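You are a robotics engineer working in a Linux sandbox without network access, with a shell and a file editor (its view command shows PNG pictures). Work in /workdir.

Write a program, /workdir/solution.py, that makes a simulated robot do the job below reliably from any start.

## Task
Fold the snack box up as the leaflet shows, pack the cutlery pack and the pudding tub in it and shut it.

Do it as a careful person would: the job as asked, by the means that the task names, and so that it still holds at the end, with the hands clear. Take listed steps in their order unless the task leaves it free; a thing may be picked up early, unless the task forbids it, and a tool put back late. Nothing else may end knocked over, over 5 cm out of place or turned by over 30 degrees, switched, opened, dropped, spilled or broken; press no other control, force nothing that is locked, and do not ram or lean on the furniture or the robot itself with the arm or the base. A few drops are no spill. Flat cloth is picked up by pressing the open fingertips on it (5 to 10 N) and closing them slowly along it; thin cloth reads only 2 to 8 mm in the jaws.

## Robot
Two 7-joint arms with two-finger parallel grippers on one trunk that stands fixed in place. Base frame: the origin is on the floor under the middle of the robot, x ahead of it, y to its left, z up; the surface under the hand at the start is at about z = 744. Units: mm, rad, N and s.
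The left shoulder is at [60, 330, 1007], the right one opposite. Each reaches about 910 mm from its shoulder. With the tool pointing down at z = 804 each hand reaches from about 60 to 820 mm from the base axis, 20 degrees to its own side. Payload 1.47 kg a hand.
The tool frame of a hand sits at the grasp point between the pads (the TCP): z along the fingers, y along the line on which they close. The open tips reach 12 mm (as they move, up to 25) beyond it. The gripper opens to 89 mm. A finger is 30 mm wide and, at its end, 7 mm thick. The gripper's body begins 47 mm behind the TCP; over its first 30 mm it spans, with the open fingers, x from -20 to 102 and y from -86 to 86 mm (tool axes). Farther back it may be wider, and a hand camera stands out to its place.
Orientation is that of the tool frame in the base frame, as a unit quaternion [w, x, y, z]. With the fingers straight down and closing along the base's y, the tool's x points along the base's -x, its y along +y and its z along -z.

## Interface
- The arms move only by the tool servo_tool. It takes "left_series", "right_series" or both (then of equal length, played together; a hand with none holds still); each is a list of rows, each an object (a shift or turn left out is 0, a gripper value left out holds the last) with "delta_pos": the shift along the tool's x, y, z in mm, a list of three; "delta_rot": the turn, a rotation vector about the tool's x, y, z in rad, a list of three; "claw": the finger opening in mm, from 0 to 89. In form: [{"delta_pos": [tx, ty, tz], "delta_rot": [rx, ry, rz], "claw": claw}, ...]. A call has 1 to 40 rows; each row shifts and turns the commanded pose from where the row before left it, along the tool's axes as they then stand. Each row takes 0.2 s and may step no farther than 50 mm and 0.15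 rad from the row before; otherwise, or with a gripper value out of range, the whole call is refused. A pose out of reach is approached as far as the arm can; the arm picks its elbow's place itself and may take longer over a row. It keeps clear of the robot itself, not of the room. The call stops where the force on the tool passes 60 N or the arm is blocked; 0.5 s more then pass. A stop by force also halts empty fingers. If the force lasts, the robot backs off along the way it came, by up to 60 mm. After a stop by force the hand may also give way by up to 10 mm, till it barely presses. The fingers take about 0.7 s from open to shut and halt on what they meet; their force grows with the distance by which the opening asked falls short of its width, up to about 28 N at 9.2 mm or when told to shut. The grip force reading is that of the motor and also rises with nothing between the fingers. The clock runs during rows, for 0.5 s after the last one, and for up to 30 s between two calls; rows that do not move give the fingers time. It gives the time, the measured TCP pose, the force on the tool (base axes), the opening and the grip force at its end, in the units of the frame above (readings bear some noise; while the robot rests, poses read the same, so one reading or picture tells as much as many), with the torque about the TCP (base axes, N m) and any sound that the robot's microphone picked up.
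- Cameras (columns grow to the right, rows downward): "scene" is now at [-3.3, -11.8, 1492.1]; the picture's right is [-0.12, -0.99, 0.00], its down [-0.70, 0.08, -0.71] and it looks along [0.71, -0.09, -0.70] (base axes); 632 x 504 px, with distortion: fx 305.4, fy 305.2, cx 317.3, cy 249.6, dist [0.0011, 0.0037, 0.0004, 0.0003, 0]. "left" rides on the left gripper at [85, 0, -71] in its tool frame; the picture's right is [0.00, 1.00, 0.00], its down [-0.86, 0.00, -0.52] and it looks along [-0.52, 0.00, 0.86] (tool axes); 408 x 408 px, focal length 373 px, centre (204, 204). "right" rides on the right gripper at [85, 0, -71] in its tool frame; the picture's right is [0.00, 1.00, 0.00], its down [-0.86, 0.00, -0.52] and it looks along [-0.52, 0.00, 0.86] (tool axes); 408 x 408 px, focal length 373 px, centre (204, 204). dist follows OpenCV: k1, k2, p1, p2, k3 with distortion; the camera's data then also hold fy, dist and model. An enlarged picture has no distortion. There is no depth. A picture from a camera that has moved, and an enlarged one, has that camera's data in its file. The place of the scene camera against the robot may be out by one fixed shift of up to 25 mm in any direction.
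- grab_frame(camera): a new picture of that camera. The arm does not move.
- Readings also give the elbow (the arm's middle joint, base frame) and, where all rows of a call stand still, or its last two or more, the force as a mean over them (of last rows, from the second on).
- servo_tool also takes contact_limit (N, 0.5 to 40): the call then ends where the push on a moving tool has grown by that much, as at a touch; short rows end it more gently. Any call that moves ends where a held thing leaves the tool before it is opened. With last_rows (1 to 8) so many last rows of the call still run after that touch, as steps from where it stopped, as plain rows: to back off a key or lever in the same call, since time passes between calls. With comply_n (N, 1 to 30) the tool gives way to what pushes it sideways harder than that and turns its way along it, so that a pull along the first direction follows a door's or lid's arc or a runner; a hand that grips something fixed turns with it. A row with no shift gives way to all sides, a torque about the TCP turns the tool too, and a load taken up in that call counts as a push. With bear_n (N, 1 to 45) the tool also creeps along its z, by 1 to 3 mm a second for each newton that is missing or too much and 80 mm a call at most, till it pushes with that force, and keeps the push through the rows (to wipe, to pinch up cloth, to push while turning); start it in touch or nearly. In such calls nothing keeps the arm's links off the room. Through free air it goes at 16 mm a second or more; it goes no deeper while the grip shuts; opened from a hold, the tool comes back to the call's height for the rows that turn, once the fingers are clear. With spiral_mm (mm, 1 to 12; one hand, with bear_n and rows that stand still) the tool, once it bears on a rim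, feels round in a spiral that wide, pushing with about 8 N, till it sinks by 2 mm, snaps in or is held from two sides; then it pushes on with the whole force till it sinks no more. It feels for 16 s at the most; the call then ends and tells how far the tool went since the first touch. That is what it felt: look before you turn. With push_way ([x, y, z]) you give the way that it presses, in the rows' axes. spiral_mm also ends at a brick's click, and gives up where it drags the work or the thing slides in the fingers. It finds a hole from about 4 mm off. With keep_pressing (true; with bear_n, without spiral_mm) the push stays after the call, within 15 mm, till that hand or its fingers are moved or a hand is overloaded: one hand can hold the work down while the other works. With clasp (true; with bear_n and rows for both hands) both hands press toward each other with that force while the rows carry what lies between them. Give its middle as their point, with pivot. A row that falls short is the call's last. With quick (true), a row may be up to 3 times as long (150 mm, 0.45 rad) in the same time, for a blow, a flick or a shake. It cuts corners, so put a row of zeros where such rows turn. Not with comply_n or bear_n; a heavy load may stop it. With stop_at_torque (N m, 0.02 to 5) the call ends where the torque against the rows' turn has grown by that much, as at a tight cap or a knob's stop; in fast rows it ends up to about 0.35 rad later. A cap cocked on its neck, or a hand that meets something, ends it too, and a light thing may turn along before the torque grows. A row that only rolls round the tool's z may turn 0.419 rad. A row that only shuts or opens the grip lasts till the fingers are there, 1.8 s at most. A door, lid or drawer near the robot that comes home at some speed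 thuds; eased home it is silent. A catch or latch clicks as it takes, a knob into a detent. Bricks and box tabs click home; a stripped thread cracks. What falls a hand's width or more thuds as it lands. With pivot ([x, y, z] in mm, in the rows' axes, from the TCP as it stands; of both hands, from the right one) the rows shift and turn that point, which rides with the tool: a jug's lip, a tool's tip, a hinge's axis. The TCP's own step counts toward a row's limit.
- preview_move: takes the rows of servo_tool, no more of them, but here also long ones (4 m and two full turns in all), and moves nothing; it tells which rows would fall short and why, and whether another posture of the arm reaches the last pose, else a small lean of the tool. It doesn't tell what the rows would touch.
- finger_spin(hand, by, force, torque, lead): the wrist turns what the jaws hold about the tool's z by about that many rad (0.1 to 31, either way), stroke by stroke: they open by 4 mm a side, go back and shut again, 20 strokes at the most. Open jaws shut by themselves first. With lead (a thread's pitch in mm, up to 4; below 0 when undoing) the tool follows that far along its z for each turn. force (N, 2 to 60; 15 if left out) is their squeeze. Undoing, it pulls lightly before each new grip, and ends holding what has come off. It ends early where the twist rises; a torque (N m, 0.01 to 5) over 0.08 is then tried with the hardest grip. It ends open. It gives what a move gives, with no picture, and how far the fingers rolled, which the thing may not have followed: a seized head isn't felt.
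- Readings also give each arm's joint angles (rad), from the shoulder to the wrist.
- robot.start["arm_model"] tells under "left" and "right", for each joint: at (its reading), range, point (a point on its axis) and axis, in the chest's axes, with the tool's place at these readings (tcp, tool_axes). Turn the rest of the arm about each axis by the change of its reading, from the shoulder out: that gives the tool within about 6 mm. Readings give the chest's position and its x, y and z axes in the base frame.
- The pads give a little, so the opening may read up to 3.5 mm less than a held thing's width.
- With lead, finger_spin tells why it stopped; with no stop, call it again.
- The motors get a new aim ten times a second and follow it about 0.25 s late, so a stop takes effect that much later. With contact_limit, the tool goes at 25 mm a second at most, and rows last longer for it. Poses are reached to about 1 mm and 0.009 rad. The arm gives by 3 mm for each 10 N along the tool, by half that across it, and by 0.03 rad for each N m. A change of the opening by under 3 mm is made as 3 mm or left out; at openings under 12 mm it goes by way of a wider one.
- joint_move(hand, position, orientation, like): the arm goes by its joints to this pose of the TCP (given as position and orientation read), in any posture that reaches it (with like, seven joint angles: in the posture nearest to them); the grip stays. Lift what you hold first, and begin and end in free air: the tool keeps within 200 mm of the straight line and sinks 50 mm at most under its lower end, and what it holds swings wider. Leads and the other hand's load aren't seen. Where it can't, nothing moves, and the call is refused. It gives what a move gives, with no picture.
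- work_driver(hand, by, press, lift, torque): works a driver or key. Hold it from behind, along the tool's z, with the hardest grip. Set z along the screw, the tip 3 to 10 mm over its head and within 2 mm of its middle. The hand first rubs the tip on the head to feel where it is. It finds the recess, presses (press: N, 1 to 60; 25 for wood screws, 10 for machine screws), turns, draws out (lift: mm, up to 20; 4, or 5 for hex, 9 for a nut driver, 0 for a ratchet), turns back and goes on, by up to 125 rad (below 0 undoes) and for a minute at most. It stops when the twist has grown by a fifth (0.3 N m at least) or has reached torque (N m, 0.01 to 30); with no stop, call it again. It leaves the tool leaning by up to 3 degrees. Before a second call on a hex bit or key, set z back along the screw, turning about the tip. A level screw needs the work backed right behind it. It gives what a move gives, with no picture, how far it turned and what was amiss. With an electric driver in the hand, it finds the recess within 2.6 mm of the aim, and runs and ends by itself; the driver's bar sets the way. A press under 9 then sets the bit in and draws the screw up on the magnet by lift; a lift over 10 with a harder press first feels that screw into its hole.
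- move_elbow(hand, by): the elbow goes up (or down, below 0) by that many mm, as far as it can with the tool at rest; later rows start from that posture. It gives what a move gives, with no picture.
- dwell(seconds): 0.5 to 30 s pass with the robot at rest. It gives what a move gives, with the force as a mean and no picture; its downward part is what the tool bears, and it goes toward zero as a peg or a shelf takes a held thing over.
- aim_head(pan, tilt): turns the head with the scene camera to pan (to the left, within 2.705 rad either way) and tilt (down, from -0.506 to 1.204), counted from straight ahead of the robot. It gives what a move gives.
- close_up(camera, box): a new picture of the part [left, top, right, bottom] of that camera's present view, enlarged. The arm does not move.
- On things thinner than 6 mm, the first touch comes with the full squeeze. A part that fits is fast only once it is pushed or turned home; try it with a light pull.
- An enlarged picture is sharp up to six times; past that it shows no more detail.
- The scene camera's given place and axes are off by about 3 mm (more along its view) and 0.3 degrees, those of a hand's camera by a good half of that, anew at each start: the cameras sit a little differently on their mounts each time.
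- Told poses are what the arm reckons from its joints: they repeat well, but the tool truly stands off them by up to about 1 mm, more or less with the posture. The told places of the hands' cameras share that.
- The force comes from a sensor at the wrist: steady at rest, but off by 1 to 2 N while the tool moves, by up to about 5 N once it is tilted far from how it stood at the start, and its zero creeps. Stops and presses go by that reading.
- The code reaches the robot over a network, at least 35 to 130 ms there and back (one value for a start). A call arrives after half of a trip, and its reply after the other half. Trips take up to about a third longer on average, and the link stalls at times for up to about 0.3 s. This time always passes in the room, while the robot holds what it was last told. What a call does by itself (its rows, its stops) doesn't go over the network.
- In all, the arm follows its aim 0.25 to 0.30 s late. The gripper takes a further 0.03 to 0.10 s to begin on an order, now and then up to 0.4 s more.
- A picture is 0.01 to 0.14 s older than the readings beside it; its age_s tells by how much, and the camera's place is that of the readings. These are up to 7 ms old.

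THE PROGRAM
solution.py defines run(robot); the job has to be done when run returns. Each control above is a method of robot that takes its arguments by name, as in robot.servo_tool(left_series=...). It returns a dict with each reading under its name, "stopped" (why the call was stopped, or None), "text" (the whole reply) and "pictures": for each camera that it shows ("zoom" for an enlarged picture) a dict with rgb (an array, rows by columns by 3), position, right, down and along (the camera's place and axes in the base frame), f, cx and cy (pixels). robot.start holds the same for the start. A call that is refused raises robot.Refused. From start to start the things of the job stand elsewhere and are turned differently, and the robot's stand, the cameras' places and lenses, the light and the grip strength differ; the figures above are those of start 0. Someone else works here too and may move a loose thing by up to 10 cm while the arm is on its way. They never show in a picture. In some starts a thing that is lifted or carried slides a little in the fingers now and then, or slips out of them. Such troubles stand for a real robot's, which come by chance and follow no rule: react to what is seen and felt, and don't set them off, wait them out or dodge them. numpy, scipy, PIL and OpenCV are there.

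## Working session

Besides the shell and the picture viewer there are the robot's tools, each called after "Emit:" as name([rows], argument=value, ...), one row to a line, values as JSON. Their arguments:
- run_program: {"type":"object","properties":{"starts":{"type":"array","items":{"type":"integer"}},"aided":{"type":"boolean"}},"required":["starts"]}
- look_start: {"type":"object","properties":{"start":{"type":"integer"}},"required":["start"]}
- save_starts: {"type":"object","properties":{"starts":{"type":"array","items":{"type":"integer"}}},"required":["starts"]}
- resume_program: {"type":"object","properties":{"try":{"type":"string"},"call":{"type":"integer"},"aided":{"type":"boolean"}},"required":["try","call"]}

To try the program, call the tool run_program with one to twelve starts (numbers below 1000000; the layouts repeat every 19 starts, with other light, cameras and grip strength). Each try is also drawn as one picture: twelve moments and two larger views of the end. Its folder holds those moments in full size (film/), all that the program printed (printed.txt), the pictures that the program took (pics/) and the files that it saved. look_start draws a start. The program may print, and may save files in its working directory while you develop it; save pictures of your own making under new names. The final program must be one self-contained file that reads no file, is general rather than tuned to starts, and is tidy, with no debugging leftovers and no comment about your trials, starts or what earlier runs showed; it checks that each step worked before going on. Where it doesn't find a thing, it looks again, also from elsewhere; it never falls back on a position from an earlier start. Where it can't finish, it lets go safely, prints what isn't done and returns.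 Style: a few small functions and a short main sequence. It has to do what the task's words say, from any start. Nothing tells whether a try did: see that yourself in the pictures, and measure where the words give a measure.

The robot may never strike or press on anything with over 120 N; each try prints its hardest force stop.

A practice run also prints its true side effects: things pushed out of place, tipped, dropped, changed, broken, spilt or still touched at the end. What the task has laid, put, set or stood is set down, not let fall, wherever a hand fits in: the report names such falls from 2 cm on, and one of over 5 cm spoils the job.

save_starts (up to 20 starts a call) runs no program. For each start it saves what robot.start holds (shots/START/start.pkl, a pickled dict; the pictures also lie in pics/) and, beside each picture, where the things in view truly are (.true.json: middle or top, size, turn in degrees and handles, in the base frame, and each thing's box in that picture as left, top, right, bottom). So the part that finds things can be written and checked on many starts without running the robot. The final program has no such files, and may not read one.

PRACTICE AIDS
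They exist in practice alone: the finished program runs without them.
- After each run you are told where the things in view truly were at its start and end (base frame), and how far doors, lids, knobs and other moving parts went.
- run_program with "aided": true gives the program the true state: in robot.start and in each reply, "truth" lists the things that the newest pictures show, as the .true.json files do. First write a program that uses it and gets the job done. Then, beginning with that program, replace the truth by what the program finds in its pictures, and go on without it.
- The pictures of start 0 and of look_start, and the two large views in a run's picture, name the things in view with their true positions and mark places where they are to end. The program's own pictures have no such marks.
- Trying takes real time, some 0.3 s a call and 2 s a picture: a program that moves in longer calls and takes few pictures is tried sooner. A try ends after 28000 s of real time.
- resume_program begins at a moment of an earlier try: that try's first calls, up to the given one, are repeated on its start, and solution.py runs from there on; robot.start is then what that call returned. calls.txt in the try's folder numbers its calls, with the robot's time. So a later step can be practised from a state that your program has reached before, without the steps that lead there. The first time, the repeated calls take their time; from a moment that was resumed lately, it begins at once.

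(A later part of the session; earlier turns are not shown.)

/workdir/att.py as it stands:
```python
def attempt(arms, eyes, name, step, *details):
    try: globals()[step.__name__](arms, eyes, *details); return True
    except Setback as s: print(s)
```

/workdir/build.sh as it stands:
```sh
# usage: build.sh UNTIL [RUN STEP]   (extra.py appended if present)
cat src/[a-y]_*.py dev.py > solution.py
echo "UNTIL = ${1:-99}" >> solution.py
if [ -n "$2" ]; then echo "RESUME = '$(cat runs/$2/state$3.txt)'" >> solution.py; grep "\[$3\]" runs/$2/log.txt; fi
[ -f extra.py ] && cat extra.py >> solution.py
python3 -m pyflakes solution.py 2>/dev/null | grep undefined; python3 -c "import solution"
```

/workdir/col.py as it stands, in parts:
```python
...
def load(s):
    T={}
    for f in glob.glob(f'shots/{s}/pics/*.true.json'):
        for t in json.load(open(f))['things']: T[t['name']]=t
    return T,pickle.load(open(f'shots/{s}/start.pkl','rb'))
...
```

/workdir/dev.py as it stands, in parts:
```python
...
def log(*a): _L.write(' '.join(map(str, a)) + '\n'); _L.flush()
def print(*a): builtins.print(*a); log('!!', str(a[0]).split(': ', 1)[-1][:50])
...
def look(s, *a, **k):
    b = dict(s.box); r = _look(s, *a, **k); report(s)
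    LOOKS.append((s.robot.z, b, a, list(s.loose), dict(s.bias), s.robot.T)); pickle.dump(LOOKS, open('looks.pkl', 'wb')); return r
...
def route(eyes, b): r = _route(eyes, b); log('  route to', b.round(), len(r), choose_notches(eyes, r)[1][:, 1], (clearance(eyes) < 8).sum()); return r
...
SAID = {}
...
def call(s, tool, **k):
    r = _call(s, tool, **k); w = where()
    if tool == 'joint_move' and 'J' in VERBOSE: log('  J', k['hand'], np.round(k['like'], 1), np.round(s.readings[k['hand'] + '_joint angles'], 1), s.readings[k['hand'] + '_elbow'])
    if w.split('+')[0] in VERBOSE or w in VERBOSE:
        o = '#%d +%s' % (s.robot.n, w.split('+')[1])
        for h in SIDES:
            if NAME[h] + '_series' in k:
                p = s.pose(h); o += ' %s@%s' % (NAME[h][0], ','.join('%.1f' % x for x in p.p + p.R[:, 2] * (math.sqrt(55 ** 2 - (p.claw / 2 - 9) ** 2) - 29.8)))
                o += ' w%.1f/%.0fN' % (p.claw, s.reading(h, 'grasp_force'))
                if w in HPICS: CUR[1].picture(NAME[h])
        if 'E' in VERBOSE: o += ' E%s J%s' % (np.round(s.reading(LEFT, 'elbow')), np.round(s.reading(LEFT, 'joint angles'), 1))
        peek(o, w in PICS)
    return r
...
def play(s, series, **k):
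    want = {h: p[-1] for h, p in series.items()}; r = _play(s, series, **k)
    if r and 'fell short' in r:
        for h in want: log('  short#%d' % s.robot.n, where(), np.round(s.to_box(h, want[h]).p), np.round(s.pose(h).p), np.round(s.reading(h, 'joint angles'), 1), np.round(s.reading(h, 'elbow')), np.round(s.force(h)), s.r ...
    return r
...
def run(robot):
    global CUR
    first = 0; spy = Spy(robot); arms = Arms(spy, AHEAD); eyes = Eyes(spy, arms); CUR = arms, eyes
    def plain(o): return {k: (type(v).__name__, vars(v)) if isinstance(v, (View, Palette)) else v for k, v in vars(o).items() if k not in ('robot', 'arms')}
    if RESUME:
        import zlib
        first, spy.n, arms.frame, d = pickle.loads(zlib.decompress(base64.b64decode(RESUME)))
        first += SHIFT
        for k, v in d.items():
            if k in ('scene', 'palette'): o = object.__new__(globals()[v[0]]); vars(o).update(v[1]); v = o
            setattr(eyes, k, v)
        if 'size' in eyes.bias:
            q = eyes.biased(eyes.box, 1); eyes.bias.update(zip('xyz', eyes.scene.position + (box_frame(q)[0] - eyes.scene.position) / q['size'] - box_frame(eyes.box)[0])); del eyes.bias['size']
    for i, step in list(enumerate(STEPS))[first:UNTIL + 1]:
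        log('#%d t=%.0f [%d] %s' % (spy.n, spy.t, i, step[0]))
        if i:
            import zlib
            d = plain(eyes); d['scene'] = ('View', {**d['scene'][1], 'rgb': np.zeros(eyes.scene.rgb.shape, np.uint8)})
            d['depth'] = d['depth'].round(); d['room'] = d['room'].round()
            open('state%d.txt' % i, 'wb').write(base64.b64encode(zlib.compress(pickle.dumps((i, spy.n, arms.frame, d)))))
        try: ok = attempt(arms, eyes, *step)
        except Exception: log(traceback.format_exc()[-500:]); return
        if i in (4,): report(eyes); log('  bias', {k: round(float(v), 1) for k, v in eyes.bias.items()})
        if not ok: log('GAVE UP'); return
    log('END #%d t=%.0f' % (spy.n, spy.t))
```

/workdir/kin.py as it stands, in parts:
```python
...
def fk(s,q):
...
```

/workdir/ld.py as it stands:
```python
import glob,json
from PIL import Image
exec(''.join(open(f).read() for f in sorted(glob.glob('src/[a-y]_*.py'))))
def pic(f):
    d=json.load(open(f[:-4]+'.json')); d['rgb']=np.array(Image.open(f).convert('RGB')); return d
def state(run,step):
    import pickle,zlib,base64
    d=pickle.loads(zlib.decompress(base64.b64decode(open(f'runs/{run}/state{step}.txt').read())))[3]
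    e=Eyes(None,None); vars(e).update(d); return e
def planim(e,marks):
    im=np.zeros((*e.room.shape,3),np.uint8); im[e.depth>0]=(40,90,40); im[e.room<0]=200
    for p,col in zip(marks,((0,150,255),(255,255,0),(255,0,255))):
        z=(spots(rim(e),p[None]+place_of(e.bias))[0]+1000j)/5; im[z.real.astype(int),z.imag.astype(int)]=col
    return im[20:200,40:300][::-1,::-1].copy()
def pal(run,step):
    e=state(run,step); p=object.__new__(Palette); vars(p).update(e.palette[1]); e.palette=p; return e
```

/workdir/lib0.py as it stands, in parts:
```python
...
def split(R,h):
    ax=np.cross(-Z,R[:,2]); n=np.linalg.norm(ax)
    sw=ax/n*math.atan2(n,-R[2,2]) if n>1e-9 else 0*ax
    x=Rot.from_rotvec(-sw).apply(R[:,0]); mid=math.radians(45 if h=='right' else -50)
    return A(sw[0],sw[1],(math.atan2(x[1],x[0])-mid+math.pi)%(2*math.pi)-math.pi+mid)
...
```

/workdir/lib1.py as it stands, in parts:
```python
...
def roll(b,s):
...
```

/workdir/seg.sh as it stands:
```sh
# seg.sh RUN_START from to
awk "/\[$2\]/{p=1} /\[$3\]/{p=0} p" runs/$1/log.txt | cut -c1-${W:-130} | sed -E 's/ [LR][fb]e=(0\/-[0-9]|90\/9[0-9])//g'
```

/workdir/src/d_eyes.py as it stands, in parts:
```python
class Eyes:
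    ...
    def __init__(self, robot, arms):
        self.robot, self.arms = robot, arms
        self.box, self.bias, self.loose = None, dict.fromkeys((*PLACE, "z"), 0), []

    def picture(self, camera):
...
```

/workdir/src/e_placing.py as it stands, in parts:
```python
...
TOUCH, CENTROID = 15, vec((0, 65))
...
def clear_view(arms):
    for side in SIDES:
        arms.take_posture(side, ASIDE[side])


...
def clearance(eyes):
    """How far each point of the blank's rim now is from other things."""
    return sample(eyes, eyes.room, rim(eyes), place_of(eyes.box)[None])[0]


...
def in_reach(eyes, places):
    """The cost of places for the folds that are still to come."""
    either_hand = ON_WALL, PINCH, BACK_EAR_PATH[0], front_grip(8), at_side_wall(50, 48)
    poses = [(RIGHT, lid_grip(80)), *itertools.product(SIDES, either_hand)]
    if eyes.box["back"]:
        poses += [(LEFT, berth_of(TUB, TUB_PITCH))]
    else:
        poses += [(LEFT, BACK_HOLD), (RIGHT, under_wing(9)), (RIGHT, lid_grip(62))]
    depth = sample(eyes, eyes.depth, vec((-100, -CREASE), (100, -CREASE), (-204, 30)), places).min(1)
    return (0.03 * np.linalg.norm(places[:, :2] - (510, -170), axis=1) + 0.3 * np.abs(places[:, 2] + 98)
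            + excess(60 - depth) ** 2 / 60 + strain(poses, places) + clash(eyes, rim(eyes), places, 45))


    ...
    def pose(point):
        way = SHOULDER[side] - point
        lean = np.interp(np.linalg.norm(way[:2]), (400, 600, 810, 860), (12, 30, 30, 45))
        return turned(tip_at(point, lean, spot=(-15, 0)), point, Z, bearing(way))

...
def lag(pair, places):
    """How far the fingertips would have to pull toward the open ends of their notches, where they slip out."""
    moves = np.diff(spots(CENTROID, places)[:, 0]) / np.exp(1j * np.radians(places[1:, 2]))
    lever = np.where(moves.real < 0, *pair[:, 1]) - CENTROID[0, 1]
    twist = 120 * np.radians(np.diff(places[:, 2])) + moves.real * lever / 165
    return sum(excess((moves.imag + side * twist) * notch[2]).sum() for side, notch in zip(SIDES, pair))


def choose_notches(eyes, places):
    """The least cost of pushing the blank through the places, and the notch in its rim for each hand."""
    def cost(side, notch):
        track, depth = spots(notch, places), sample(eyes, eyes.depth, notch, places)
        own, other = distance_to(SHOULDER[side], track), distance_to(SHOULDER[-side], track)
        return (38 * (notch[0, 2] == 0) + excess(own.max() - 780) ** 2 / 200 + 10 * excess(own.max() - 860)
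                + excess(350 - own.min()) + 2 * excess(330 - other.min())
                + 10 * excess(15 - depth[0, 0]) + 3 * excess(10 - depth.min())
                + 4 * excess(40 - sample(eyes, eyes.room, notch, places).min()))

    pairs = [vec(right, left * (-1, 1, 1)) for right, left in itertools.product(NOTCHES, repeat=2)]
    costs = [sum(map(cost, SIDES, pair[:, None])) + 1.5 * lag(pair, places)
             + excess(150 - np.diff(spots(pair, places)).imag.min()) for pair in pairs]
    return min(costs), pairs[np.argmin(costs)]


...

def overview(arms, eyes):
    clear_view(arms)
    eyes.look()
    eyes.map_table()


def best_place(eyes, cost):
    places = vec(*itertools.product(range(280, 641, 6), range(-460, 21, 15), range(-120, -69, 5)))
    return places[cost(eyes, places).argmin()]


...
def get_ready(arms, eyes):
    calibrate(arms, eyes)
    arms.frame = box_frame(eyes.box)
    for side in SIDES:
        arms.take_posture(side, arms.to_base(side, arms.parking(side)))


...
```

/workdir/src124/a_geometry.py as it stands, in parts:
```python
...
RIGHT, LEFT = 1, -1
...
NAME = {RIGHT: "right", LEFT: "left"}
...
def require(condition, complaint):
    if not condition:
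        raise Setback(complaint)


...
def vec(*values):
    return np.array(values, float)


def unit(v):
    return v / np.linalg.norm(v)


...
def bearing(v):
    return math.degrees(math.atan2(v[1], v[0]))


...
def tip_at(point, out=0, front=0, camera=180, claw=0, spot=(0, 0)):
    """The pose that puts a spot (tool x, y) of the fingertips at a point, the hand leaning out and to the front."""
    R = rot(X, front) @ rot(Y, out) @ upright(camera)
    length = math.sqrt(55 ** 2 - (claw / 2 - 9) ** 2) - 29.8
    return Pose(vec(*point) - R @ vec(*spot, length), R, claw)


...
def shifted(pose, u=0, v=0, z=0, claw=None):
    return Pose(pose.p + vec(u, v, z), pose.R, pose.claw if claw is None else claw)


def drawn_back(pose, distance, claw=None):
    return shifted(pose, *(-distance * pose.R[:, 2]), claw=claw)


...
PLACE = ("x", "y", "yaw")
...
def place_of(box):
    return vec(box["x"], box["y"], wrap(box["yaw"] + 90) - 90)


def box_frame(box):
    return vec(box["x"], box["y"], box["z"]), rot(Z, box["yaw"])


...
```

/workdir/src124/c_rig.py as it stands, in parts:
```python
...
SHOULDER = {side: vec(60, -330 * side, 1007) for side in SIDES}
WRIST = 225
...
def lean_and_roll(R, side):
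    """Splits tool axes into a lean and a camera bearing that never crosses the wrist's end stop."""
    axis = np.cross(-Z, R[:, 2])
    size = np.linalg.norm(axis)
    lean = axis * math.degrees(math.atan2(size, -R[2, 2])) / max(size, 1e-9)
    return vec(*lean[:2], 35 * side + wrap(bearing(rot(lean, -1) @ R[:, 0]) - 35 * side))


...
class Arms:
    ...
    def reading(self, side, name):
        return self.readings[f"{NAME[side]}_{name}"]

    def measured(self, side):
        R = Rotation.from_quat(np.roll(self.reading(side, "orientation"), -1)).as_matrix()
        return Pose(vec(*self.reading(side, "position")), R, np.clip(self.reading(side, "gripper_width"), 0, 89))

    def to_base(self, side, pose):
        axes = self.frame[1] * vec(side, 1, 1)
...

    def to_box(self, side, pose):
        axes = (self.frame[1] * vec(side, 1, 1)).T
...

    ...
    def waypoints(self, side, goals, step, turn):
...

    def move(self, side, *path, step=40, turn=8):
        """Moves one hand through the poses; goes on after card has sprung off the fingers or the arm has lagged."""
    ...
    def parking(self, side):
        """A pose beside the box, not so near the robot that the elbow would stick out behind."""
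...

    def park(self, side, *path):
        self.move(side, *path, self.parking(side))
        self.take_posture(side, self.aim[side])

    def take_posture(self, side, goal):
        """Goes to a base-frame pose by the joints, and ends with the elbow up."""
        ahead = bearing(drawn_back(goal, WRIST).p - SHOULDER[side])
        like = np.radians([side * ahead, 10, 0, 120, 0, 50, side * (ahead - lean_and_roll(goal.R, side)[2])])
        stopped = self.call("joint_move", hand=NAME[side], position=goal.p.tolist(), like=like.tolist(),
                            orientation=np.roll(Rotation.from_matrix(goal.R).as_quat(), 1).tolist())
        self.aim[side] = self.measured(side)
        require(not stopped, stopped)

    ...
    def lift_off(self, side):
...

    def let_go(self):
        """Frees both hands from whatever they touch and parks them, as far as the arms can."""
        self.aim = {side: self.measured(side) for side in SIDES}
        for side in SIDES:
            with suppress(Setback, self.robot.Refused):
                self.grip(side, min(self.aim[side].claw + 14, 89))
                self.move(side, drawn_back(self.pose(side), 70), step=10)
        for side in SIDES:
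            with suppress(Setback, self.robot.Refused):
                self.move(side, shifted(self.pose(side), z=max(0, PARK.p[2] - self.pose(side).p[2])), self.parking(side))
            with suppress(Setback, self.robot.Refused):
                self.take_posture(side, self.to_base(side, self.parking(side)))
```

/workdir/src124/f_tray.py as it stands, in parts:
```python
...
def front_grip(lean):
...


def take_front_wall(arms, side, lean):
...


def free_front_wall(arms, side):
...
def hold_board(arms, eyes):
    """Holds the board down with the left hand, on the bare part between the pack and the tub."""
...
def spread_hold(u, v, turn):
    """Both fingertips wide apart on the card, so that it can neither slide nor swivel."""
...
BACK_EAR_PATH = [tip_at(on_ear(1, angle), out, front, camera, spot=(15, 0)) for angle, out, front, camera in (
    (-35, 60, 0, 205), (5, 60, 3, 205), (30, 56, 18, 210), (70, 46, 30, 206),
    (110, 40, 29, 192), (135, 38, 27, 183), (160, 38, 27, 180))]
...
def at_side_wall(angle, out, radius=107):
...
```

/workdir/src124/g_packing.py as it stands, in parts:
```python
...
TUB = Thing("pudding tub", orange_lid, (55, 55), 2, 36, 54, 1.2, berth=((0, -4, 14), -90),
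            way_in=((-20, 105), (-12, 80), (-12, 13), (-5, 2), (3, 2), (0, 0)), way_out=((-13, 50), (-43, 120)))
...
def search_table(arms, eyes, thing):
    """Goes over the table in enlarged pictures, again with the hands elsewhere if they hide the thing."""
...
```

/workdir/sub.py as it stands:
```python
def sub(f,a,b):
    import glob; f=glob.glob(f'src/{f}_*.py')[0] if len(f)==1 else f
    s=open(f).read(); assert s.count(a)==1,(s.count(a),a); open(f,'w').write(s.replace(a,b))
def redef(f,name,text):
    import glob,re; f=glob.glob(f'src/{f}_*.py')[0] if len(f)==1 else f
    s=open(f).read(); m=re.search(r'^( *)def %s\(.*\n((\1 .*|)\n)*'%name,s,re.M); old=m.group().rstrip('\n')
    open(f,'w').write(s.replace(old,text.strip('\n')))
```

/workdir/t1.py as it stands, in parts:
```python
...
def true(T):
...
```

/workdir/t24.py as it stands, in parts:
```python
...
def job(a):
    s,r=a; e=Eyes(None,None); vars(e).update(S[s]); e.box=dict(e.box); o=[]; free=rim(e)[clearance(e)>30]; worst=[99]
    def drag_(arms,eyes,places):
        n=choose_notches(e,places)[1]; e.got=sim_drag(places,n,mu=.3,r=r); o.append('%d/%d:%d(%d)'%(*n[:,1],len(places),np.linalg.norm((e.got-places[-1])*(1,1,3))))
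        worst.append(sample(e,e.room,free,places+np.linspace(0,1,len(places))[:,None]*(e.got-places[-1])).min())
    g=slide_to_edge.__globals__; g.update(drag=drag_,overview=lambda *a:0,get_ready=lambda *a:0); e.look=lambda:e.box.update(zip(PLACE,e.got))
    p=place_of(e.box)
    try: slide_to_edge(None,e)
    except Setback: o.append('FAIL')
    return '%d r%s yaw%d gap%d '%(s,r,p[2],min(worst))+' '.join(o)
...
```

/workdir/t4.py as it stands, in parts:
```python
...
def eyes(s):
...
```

```bash
cd /workdir; python3 - <<'E'
from sub import *
sub('e','+ 1.5 * lag(pair, places)\n','+ 2.5 * lag(pair, places) + 25 * (pair[:, 2].prod() < 0)\n')
sub('t24.py',"e.box=dict(e.box);","e.box=dict(e.box); e.box.update(zip(PLACE,place_of(e.box)+(len(sys.argv)>1)*np.random.RandomState(s+100*len(sys.argv)).uniform(-1,1,3)*(30,50,45)));")
E
python3 t24.py | egrep '^(5|6|12|13|17) '; echo; python3 t24.py x | cut -d'|' -f1 | paste - -; python3 t24.py x x| cut -d'|' -f1 | paste - -
```

```text
5 r2 yaw-105 gap36 70/70:34(12) | gap36 70/70:34(12)
6 r2 yaw-77 gap30 70/131:24(9) | gap30 70/131:24(8)
12 r2 yaw-179 gap42 131/-70:47(13) 70/70:32(9) | gap42 131/-70:47(8) 70/70:32(5)
13 r2 yaw-168 gap42 131/-70:42(11) 70/70:34(7) | gap39 131/-70:42(5) 70/70:35(4)
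17 r2 yaw-126 gap39 -70/-70:20(9) 70/70:30(3) | gap37 -70/-70:20(6) 70/70:31(1)

0 r2 yaw-85 gap30 70/131:21(8) 	1 r2 yaw-58 gap32 70/131:31(12) 
2 r2 yaw-23 gap41 70/131:57(11) 	3 r2 yaw-108 gap31 70/70:31(7) 
4 r2 yaw-80 gap31 70/70:29(1) 	5 r2 yaw-61 gap29 70/131:44(19) 
6 r2 yaw-117 gap14 131/70:35(15) 	7 r2 yaw-89 gap30 70/70:25(1) 
8 r2 yaw-153 gap70 131/70:57(13) 	9 r2 yaw-2 gap48 70/131:73(18) 
10 r2 yaw-66 gap37 70/70:25(8) 	11 r2 yaw-40 gap21 70/131:73(17) 70/131:6(6) 
12 r2 yaw-219 gap27 131/70:98(18) 	13 r2 yaw-128 gap27 70/70:40(8) 
14 r2 yaw-28 gap95 70/131:50(15) 	15 r2 yaw-110 gap79 131/70:35(16) 
16 r2 yaw-26 gap2 70/131:46(13) 	17 r2 yaw-147 gap37 131/-70:31(13) 70/70:25(9) 
18 r2 yaw-86 gap32 70/70:20(6) 	
0 r2 yaw-106 gap33 70/70:19(5) 	1 r2 yaw-52 gap31 70/131:34(3) 
2 r2 yaw-80 gap37 70/70:26(3) 	3 r2 yaw-99 gap30 70/70:28(7) 
4 r2 yaw-55 gap27 70/70:17(4) 	5 r2 yaw-104 gap33 70/70:25(8) 
6 r2 yaw-92 gap24 70/131:22(19) 	7 r2 yaw-93 gap30 70/70:30(1) 
8 r2 yaw-157 gap79 131/70:59(14) 	9 r2 yaw-3 gap30 70/131:68(14) 
10 r2 yaw-49 gap31 70/70:36(12) 	11 r2 yaw-61 gap21 70/131:64(19) 70/131:6(6) 
12 r2 yaw-187 gap41 131/-70:30(12) 131/70:50(17) 	13 r2 yaw-136 gap30 70/-70:29(14) 70/70:33(5) 
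14 r2 yaw-86 gap30 70/70:32(1) 	15 r2 yaw-116 gap68 131/70:35(14) 
16 r2 yaw-24 gap31 70/131:50(15) 	17 r2 yaw-85 gap32 70/70:18(6) 
18 r2 yaw-119 gap30 70/70:25(9) 	
```

```bash
cd /workdir; W=200 sh seg.sh 125_start81 15 19 | head -20; ls runs/125_start81 runs/125_start81/film; cat kin.py | head -40
```

```text
#423 t=862 [15] fold the tuck flap
  box 586 -202 -94.6 err 0.5 0.1 0.5 z-0.1 flap=51
#440 t=903 [16] fold the right wing
  box 587 -202 -95.3 err 1.8 0.1 -0.2 z-0.1 flap=57 Rw=96/95
#454 t=945 [17] fold the left wing
  stop#458 fold_wing+9 stopped in row 17 (left hand): the arm was blocked; the commanded pose is now the measured [-0.2  0.8  0.7  1.4  0.6  1.  -1.6] [ 304.  356. 1175.]
!! stopped in row 17 (left hand): the arm was blocked
  stop#462 attempt+10 stopped in row 4 (left hand): the arm was blocked (forearm on something outside); the comm [-0.2  0.8  0.7  1.4  0.6  1.  -1.6] [ 303.  357. 1177.]
  box 584 -202 -95.4 err 0.5 -0.2 -0.3 z-0.1 flap=50 Rw=96/95
  stop#472 fold_wing+9 stopped in row 18 (left hand): the arm was blocked (forearm on something outside); the com [-0.2  0.8  0.6  1.4  0.7  1.  -1.7] [ 306.  344. 1174.]
!! stopped in row 18 (left hand): the arm was blocked
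  stop#476 attempt+10 stopped in row 7 (left hand): the arm was blocked (forearm on something outside); the comm [-0.1  0.8  0.5  1.3  0.8  1.2 -1.7] [ 296.  341. 1188.]
  box 585 -203 -95.3 err -0.1 -0.1 0.1 z-0.1 flap=61 Rw=95/94
!! the front wall is not in the jaws.
  box 581 -200 -94.4 err -4.8 0.2 0.1 z-0.1 flap=52 Rt=90/70 Ri=90/98 Rw=95/95 Lt=90/70 Li=90/98
  stop#499 fold_wing+9 stopped in row 17 (left hand): the arm was blocked (forearm on something outside); the com [-0.2  0.8  0.6  1.4  0.7  1.  -1.7] [ 298.  346. 1185.]
!! stopped in row 17 (left hand): the arm was blocked
  stop#503 attempt+10 stopped in row 7 (left hand): the arm was blocked (forearm on something outside); the comm [-0.2  0.7  0.6  1.4  0.7  1.1 -1.7] [ 290.  355. 1195.]
  box 575 -192 -94.7 err -6.0 0.8 -0.2 z-0.1 flap=52 Rt=90/73 Ri=90/95 Rw=88/86 Lt=90/73 Li=90/95
  stop#513 fold_wing+9 stopped in row 17 (left hand): the arm was blocked (forearm on something outside); the com [-0.2  0.7  0.5  1.5  0.7  1.  -1.7] [ 291.  345. 1194.]
runs/125_start81:
calls.txt
film
film.png
log.txt
looks.pkl
pics
printed.txt
solution.py
state1.txt
state10.txt
state11.txt
state12.txt
state13.txt
state14.txt
state15.txt
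state16.txt
state17.txt
state2.txt
state3.txt
state4.txt
state5.txt
state6.txt
state7.txt
state8.txt
state9.txt

runs/125_start81/film:
00_0s.png
01_22s.png
02_55s.png
03_107s.png
04_163s.png
05_229s.png
06_343s.png
07_484s.png
08_639s.png
09_787s.png
10_931s.png
11_1081s.png
JP=A((60,0,0),(60,0,0),(60,0,293),(112.5,0,293),(35,0,635.5),(35,0,635.5),(-40.9,0,732.5),(-40.9,0,882.3))
LO=A(-3.054,-2.025,-3.054,-.052,-3.054,-1.658,-3.054); HI=A(3.054,2.059,3.054,3.159,3.054,3.107,3.054)
def fk(s,q):
    R=np.eye(3); p=JP[0]+A(0,-330*s,1007); pts=[]; axes=[]
    for i in range(7):
        c,n=math.cos(q[i]),math.sin(q[i]); pts.append(p)
        if i%2: axes.append(R[:,1]); R=R@A((c,0,n),(0,1,0),(-n,0,c))
        else: axes.append(s*R[:,2]); R=R@A((c,-s*n,0),(s*n,c,0),(0,0,1))
        p=p+R@(JP[i+1]-JP[i])
    axes=np.array(axes); pts=np.array(pts)
    return p,R*A(-1,-1,1),np.vstack([np.cross(axes,p-pts).T/300,axes.T]),pts
def err6(p,R,g):
    return np.r_[(g[0]-p)/300,Rot.from_matrix(g[1]@R.T).as_rotvec()]
def ik(s,g):
    d=g[0]-247*g[1][:,2]-A(60,-330*s,0); az=math.atan2(d[1],d[0]); h='right' if s>0 else 'left'
    q=A(s*az,.5,0,1.9,0,.75,s*(az-split(g[1],h)[2])); q0=q.copy()
    for i in range(80):
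        p,R,J,_=fk(s,q); e=err6(p,R,g); Ji=J.T@np.linalg.inv(J@J.T+1e-3*np.eye(6))
        pull=A(q0[0]-q[0],0,-q[2],0,-q[4],0,0)*(.15 if i<70 else 0)
        dq=Ji@e+pull-Ji@J@pull; q=np.clip(q+dq*min(1,.25/np.abs(dq).max()),LO,HI)
    return q,np.linalg.norm(e)*300
def repose(b,s,pose):
    g=W(b,s,pose); q,e=ik(s,g); x,y,z,w=Rot.from_matrix(g[1]).as_quat()
    r=b.note(b.r.joint_move(hand=HAND[s],position=g[0].tolist(),orientation=[w,x,y,z],like=q.tolist())); b.cmd[HAND[s]]=g[:2]
    print('repose',q.round(2),round(e,1),r[HAND[s]+'_joint angles'],r['stopped'])
```

```bash
cd /workdir; cat > t25.py <<'E'
from ld import *
A=vec; exec(open('kin.py').read().split('def err6')[0])
print(fk(-1,[-0.2,0.8,0.7,1.4,0.6,1.,-1.6])[3].round()[3:])
o=[]
for d in sorted(glob.glob('runs/11[58]_*')+glob.glob('runs/12[25]_*')):
    try: e=state(d[5:],8)
    except Exception: continue
    n=int(d.split('start')[1]); t=e.table[:,:2]-place_of(e.bias)[:2]; a,b=sorted(t[np.argsort(-t[:,1])[:2]].tolist()); a,b=vec(*a),vec(*b); u=unit(b-a); nn=vec(u[1],-u[0])
    ar=object.__new__(Arms); ar.frame=box_frame(e.box)
    P=[tip_at((207,83,168),out=60),shifted(at_side_wall(-14,58,114),u=50,z=90),shifted(BACK_EAR_PATH[0],90,-20,50),spread_hold(199, 8, -33)]
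    o.append((n%19,n,round((place_of(e.box)[:2]-a)@nn),[round((drawn_back(ar.to_base(LEFT,p),WRIST).p[:2]-a)@nn) for p in P],round((SHOULDER[LEFT][:2]-a)@nn)))
for x in sorted(o):
    if x[2]<700: print(*x)
E
python3 t25.py
```

```text
[[ 300.  344. 1182.]
 [ 606.  193. 1098.]
 [ 606.  193. 1098.]
 [ 668.  109. 1033.]]
0 57 633 [205, 167, 183, 325] 213
1 39 656 [229, 187, 206, 345] 265
1 39 657 [230, 188, 208, 347] 266
2 40 670 [270, 193, 245, 349] 159
2 78 673 [272, 197, 248, 352] 162
3 41 562 [141, 88, 118, 247] 102
3 79 550 [129, 75, 106, 234] 82
4 42 576 [149, 108, 127, 266] 165
4 80 573 [145, 106, 123, 264] 161
5 43 552 [122, 92, 100, 250] 118
5 81 515 [85, 57, 64, 214] 116
6 6 675 [298, 206, 274, 356] 112
6 63 694 [316, 224, 292, 374] 117
6 63 694 [318, 225, 293, 375] 117
7 45 593 [165, 128, 143, 286] 82
7 83 585 [157, 117, 135, 276] 65
9 28 672 [292, 201, 267, 352] 118
9 85 673 [291, 201, 267, 352] 119
10 67 553 [122, 98, 102, 255] 163
11 11 507 [101, 132, 86, 271] 105
11 87 507 [90, 108, 73, 253] 103
12 12 637 [220, 161, 197, 319] 173
12 88 691 [264, 222, 242, 381] 305
13 51 647 [232, 171, 209, 329] 79
14 52 684 [312, 217, 288, 365] 119
14 52 685 [312, 217, 287, 366] 121
16 16 567 [139, 101, 117, 260] 87
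17 17 617 [192, 145, 170, 304] 80
17 36 620 [195, 149, 173, 308] 87
18 18 647 [226, 173, 203, 332] 145
```

View /workdir/runs/125_start81/film/10_931s.png

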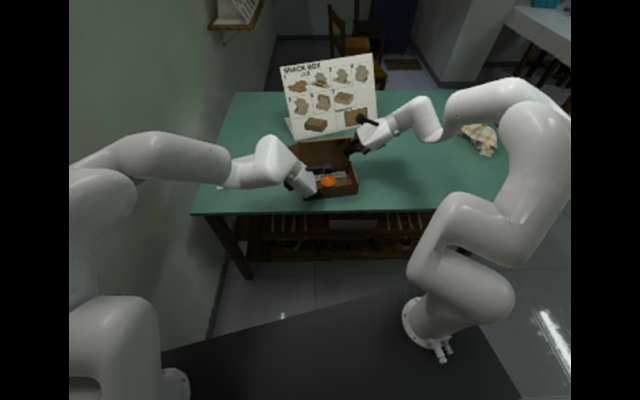

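```bash
cd /workdir; cat att.py - > extra.py <<'E'
def gap(e,p):
    t=e.table[:,:2]-place_of(e.bias)[:2]; a,b=sorted(t[np.argsort(-t[:,1])[:2]].tolist()); a,b=vec(*a),vec(*b); u=unit(b-a)
    return round((vec(*p)[:2]-a)@vec(u[1],-u[0]))
def posture(a,side,goal,j3,j1=0,j5=0):
    ahead = bearing(drawn_back(goal, WRIST).p - SHOULDER[side])
    like = np.radians([side * ahead+j1, 10, j3, 120, j5, 50, side * (ahead - lean_and_roll(goal.R, side)[2])])
    a.call("joint_move", hand=NAME[side], position=goal.p.tolist(), like=like.tolist(), orientation=np.roll(Rotation.from_matrix(goal.R).as_quat(), 1).tolist())
    a.aim[side] = a.measured(side)
def fold_wing(a,e,side):
    def say(t): log(t,gap(e,a.reading(side,'elbow')),np.round(a.reading(side,'elbow')),np.round(a.reading(side,'joint angles'),1))
    goal=tip_at((167,83,260),out=60,spot=(15,0))
    for j in ((0,0,0),(-40,40,0),(-40,40,60)):
        posture(a,side,a.to_base(side,a.parking(side)),*j); say(j)
        W=a.waypoints(side,[a.to_base(side,goal)],40,8)
        for part in (W[:8],W[8:13],W[13:]):
            a.play({side:part}); say('  ')
            if gap(e,a.reading(side,'elbow'))<62: break
        a.call('move_elbow',hand='left',by=100); say(' up')
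        a.move(side,shifted(a.pose(side),u=-40),shifted(a.pose(side),u=0),step=5); say(' rows')
        a.move(side,a.parking(side)); say(' back')
    for j in ((0,0,0),(-20,20,60)):
        posture(a,side,a.to_base(side,shifted(goal,u=-30)),*j); say(j)
E
sh build.sh 17 125_start81 17
```

```text
#454 t=945 [17] fold the left wing
```

Emit:
resume_program(try="125_start81", call=454, aided=true)

```text
start 81: the program ran to its end; ended at 994 s after 22 calls; force stops 0; side effects: snack board was pushed out of place; picture: runs/126_start81/film.png
truly, at the start (base frame, mm): snack box middle [550.0, -377.0, 751.0], turned -106.0 degrees; cutlery pack middle [693.0, 66.0, 766.0], turned -81.0 degrees; snack box inside top [554.0, -379.0, 752.0], turned -106.0 degrees; pudding tub middle [788.0, -32.0, 776.0], turned -169.0 degrees; snack box front wall middle [464.0, -353.0, 751.0], turned to 0.0 degrees (shut 90.0, open 0.0); snack box right front ear middle [432.0, -473.0, 751.0], turned to -0.0 degrees (shut 90.0, open 0.0); snack box right outer wall middle [514.0, -504.0, 751.0], turned to -0.0 degrees (shut 90.0, open 0.0); snack box right wall top middle [505.0, -537.0, 751.0], turned to -0.0 degrees (shut 90.0, open 0.0); snack box right inner wall middle [496.0, -568.0, 751.0], turned to 0.0 degrees (shut 90.0, open 0.0); snack box back wall middle [636.0, -402.0, 751.0], turned to -0.0 degrees (shut 90.0, open 0.0); snack box right back ear middle [601.0, -521.0, 751.0], turned to 0.0 degrees (shut 90.0, open 0.0); snack box left front ear middle [500.0, -234.0, 751.0], turned to -0.0 degrees (shut 90.0, open 0.0); snack box left outer wall middle [586.0, -251.0, 751.0], turned to -0.0 degrees (shut 90.0, open 0.0); snack box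 left wall top middle [595.0, -218.0, 751.0], turned to 0.0 degrees (shut 90.0, open 0.0); snack box left back ear middle [669.0, -282.0, 751.0], turned to 0.0 degrees (shut 90.0, open 0.0); snack box lid middle [721.0, -426.0, 751.0], turned to 0.0 degrees (shut 90.0, open 0.0)
truly, at the end (base frame, mm): snack box middle [585.0, -202.0, 751.0], turned -95.0 degrees; cutlery pack middle [621.0, -205.0, 760.0], turned -93.0 degrees; snack box inside top [589.0, -203.0, 752.0], turned -95.0 degrees; pudding tub middle [578.0, -202.0, 770.0], turned -152.0 degrees; snack box left lid wing middle [656.0, -92.0, 872.0], turned to 0.6 degrees (shut 90.0, open 0.0); snack box tuck flap middle [623.0, -206.0, 942.0], turned to 60.5 degrees (shut 90.0, open 0.0); snack box lid middle [646.0, -208.0, 870.0], turned to -1.2 degrees (shut 90.0, open 0.0); snack box left wall top middle [594.0, -104.0, 813.0], turned to 88.4 degrees (shut 90.0, open 0.0); snack box right lid wing middle [614.0, -296.0, 872.0], turned to 95.0 degrees (shut 90.0, open 0.0); snack box left back ear middle [627.0, -107.0, 781.0], turned to 89.5 degrees (shut 90.0, open 0.0); snack box left outer wall middle [594.0, -102.0, 782.0], turned to 89.6 degrees (shut 90.0, open 0.0); snack box left inner wall middle [594.0, -107.0, 783.0], turned to 91.0 degrees (shut 90.0, open 0.0); snack box right wall top middle [576.0, -301.0, 813.0], turned to 88.6 degrees (shut 90.0, open 0.0); snack box left front ear middle [561.0, -101.0, 781.0], turned to 89.5 degrees (shut 90.0, open 0.0); snack box right outer wall middle [576.0, -303.0, 782.0], turned to 89.6 degrees (shut 90.0, open 0.0); snack box right inner wall middle [577.0, -298.0, 783.0], turned to 90.7 degrees (shut 90.0, open 0.0)
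truly, parts that move: snack box front wall turns from 90 (shut) to 0 (open) degrees: 0 at the start, -0.1 to 146.1 on the way, 89 at the end; snack box right front ear turns from 90 (shut) to 0 (open) degrees: -0 at the start, -18.8 to 159 on the way, 89.5 at the end; snack box right outer wall turns from 90 (shut) to 0 (open) degrees: -0 at the start, -0 to 90.5 on the way, 89.6 at the end; snack box right wall top turns from 90 (shut) to 0 (open) degrees: -0 at the start, -0 to 102.5 on the way, 88.6 at the end; snack box right inner wall turns from 90 (shut) to 0 (open) degrees: 0 at the start, 0 to 96 on the way, 90.7 at the end; snack box back wall turns from 90 (shut) to 0 (open) degrees: -0 at the start, -0 to 92.4 on the way, 89.6 at the end; snack box right back ear turns from 90 (shut) to 0 (open) degrees: 0 at the start, -1.3 to 150 on the way, 89.5 at the end; snack box left front ear turns from 90 (shut) to 0 (open) degrees: -0 at the start, -18.8 to 160.1 on the way, 89.5 at the end
```

```bash
cd /workdir; cat runs/$(ls runs | tail -1)/log.txt | cut -c1-150
```

```text
#454 t=0 [17] fold the left wing
(0, 0, 0) 111 [ 182.  306. 1277.] [0.1 0.3 0.3 1.7 0.2 1.1 0.2]
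   83 [ 239.  321. 1245.] [-0.1  0.5  0.5  1.5  0.5  1.1 -0.7]
   61 [ 278.  335. 1210.] [-0.2  0.7  0.6  1.4  0.6  1.1 -1.2]
 up 85 [ 271.  312. 1217.] [-0.   0.6  0.4  1.3  0.7  1.1 -1.3]
 rows 88 [ 270.  309. 1217.] [ 0.   0.6  0.3  1.3  0.7  1.1 -1.3]
 back 126 [ 180.  291. 1277.] [0.3 0.3 0.  1.7 0.3 1.1 0.1]
(-40, 40, 0) 157 [ 169.  262. 1276.] [ 0.7  0.3 -0.5  1.7  0.4  1.1  0. ]
   145 [ 222.  262. 1247.] [ 0.5  0.5 -0.3  1.5  0.8  1.2 -0.9]
   129 [ 261.  269. 1218.] [ 0.3  0.6 -0.1  1.3  1.   1.3 -1.4]
   117 [ 290.  274. 1188.] [ 0.2  0.7 -0.   1.2  1.1  1.3 -1.8]
 up 117 [ 290.  274. 1188.] [ 0.2  0.7 -0.   1.2  1.1  1.3 -1.8]
 rows 119 [ 289.  272. 1188.] [ 0.3  0.7 -0.   1.2  1.1  1.3 -1.8]
 back 154 [ 169.  265. 1276.] [ 0.7  0.3 -0.4  1.7  0.4  1.1  0. ]
(-40, 40, 60) 190 [ 161.  230. 1269.] [ 1.1  0.4 -0.9  1.7  0.6  1.2 -0.1]
   172 [ 218.  235. 1240.] [ 0.7  0.5 -0.6  1.5  0.9  1.3 -0.9]
   159 [ 255.  239. 1213.] [ 0.5  0.6 -0.5  1.3  1.2  1.4 -1.5]
   145 [ 285.  247. 1183.] [ 0.4  0.8 -0.4  1.2  1.3  1.4 -1.8]
 up 145 [ 285.  247. 1183.] [ 0.4  0.8 -0.4  1.2  1.3  1.4 -1.8]
 rows 144 [ 285.  248. 1183.] [ 0.4  0.8 -0.3  1.2  1.3  1.4 -1.8]
 back 189 [ 161.  231. 1269.] [ 1.1  0.4 -0.8  1.7  0.6  1.2 -0.1]
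(0, 0, 0) 59 [ 311.  329. 1167.] [-0.1  0.9  0.8  1.2  0.6  1.  -1.6]
(-20, 20, 60) 84 [ 304.  305. 1176.] [ 0.   0.8  0.5  1.2  0.8  1.1 -1.7]
END #476 t=994
```

```bash
cd /workdir; cat > t26.py <<'E'
import pickle,glob,sys,numpy as np
o=[]
for d in sorted(sum([glob.glob(f'runs/{p}_*') for p in sys.argv[1:]],[])):
    try: L=pickle.load(open(d+'/looks.pkl','rb'))
    except Exception: continue
    B=[np.r_[l[5]['snack board']['centre'][:2],l[5]['snack board']['yaw']] for l in L if 'snack board' in l[5]]
    if not B: continue
    s=[];p=B[0]
    for b in B:
        if np.abs(b-p).max()>4: s.append((b-B[0]).round().astype(int).tolist()); p=b
    n=int(d.split('start')[1])
    if s: o.append((n%19,d[5:],s))
for x in sorted(o): print(*x)
E
python3 t26.py 11[58] 12[25]
```

```text
(no output)
```

```bash
cd /workdir; python3 - <<'E'
import pickle,glob,json
L=pickle.load(open('runs/125_start83/looks.pkl','rb')); print({k for l in L for k in l[5] if 'wall' not in k and 'ear' not in k})
print([t['name'] for t in (lambda j: j if isinstance(j,list) else j.get('things',[]))(json.load(open(glob.glob('shots/7/pics/*scene.true.json')[0]))) if 'snack box' not in t['name']])
E
sed -i "s/snack board/pudding tub/g; s/for l in L if/for l in L[:8] if/" t26.py; python3 t26.py 11[58] 12[25]; cat runs/125_start83/printed.txt | cut -c1-200 | head -5
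```

```text
{'right lid wing', 'pudding tub', 'left lid wing', 'snack box', 'tuck flap', 'cutlery pack', 'lid', 'inside', 'white kitchen board'}
['cutlery pack', 'pudding tub', 'white kitchen board']
0 115_start0 [[-19, -15, 2], [-24, -63, 12]]
0 118_start57 [[5, -1, 1]]
5 125_start81 [[15, 49, -2]]
6 115_start6 [[-4, 6, -4], [-48, -12, 25]]
6 118_start63 [[-6, -2, -5]]
6 122_start63 [[-6, 0, -5]]
7 118_start45 [[-35, 18, -14]]
7 125_start83 [[-42, 18, -19]]
12 125_start88 [[8, 55, -3], [0, 60, -5]]
```

```bash
cd /workdir; cat > p.py <<'E'
from sub import *
redef('e','tow','''
def tow(arms, eyes, goal=None):
    """Slides the blank by its standing front wall to the goal, or to where both hands can work on it best."""
    grips = []
    arms.park(RIGHT)
    take_front_wall(arms, RIGHT, 6)
    for place in route(eyes, best_place(eyes, in_reach) if goal is None else goal)[::-3][::-1]:
        eyes.box.update(zip(PLACE, place))
        arms.frame = box_frame(eyes.box)
        grips.append(arms.to_base(RIGHT, front_grip(6)))
    arms.move(RIGHT, *(arms.to_box(RIGHT, grip) for grip in grips), step=15, turn=4)
    free_front_wall(arms, RIGHT)
    require(np.abs(place_of(eyes.box) - place_of(eyes.look())).max() < 15, "the blank did not follow the hand")


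def return_board(arms, eyes, blank_place, tub_place):
    """Slides the blank back to where it lay, if the board with the tub has ridden along on it."""
    if np.linalg.norm(search_table(arms, eyes, TUB)[0] - tub_place) > 25:
        tow(arms, eyes, blank_place)
        overview(arms, eyes)
    eyes.as_found = None
''')
redef('e','bring_in_reach','''
def bring_in_reach(arms, eyes):
    overview(arms, eyes)
    pinned = clearance(eyes).min() < TOUCH
    if pinned and eyes.as_found:
        return_board(arms, eyes, *eyes.as_found)
    if pinned:
        hold_board(arms, eyes)
    tow(arms, eyes)
    if pinned:
        arms.lift_off(LEFT)
    clear_view(arms)
    eyes.look()
    get_ready(arms, eyes)
''') 
E
sed -i "s/redef('e'/redef('f'/" p.py; cat >> p.py <<'E'
sub('e','''    overview(arms, eyes)
    goal = best_place(eyes, at_edge)
''','''    overview(arms, eyes)
    if clearance(eyes).min() < TOUCH and not eyes.as_found:
        eyes.as_found = place_of(eyes.box), search_table(arms, eyes, TUB)[0]
    goal = best_place(eyes, at_edge)
''')
sub('d','self.box, self.bias, self.loose = None, dict.fromkeys((*PLACE, "z"), 0), []','''self.box, self.bias, self.loose = None, dict.fromkeys((*PLACE, "z"), 0), []
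        self.as_found = None''')
sub('e','''        arms.take_posture(side, arms.to_base(side, arms.parking(side)))''','''        arms.rest(side)''')
sub('e','(-204, 30))','(-204, 30), (-440, 170))')
sub('c','''                self.take_posture(side, self.to_base(side, self.parking(side)))''','''                self.rest(side)''')
redef('c','park','''
    def park(self, side, *path):
        self.move(side, *path, self.parking(side))
        self.rest(side)

    def rest(self, side):
        """Takes the posture from which the folds begin. The left elbow is tucked in, as it swings out on the way."""
        self.take_posture(side, self.to_base(side, self.parking(side)), tuck=40 * (side == LEFT))
''')
sub('c','def take_posture(self, side, goal):','def take_posture(self, side, goal, tuck=0):')
sub('c','''        like = np.radians([side * ahead, 10, 0, 120, 0, 50, side * (ahead - lean_and_roll(goal.R, side)[2])])
''','''        roll = side * (ahead - lean_and_roll(goal.R, side)[2])
        like = np.radians([side * ahead + tuck, 10, -tuck, 120, tuck / 2, 50, roll])
''')
sub('dev.py',"""    if tool == 'joint_move' and 'J'""","""    if 'left_elbow' in s.readings and hasattr(CUR[1], 'table'):
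        t = CUR[1].table[:, :2]; a, b = map(np.array, sorted(t[np.argsort(-t[:, 1])[:2]].tolist())); u = unit(b - a)
        g = round((s.readings['left_elbow'][:2] - a) @ vec(u[1], -u[0])); G = SAID.setdefault('gap', {}); G[w] = min(G.get(w, 999), g)
    if tool == 'joint_move' and 'J'""")
sub('dev.py',"""log('END #%d t=%.0f' % (spy.n, spy.t))""","""log('END #%d t=%.0f' % (spy.n, spy.t), *['%s=%d' % x for x in sorted(SAID.get('gap', {}).items(), key=lambda x: x[1])[:3]])""")
E
python3 p.py; rm extra.py; sh build.sh
```

```text
(no output)
```

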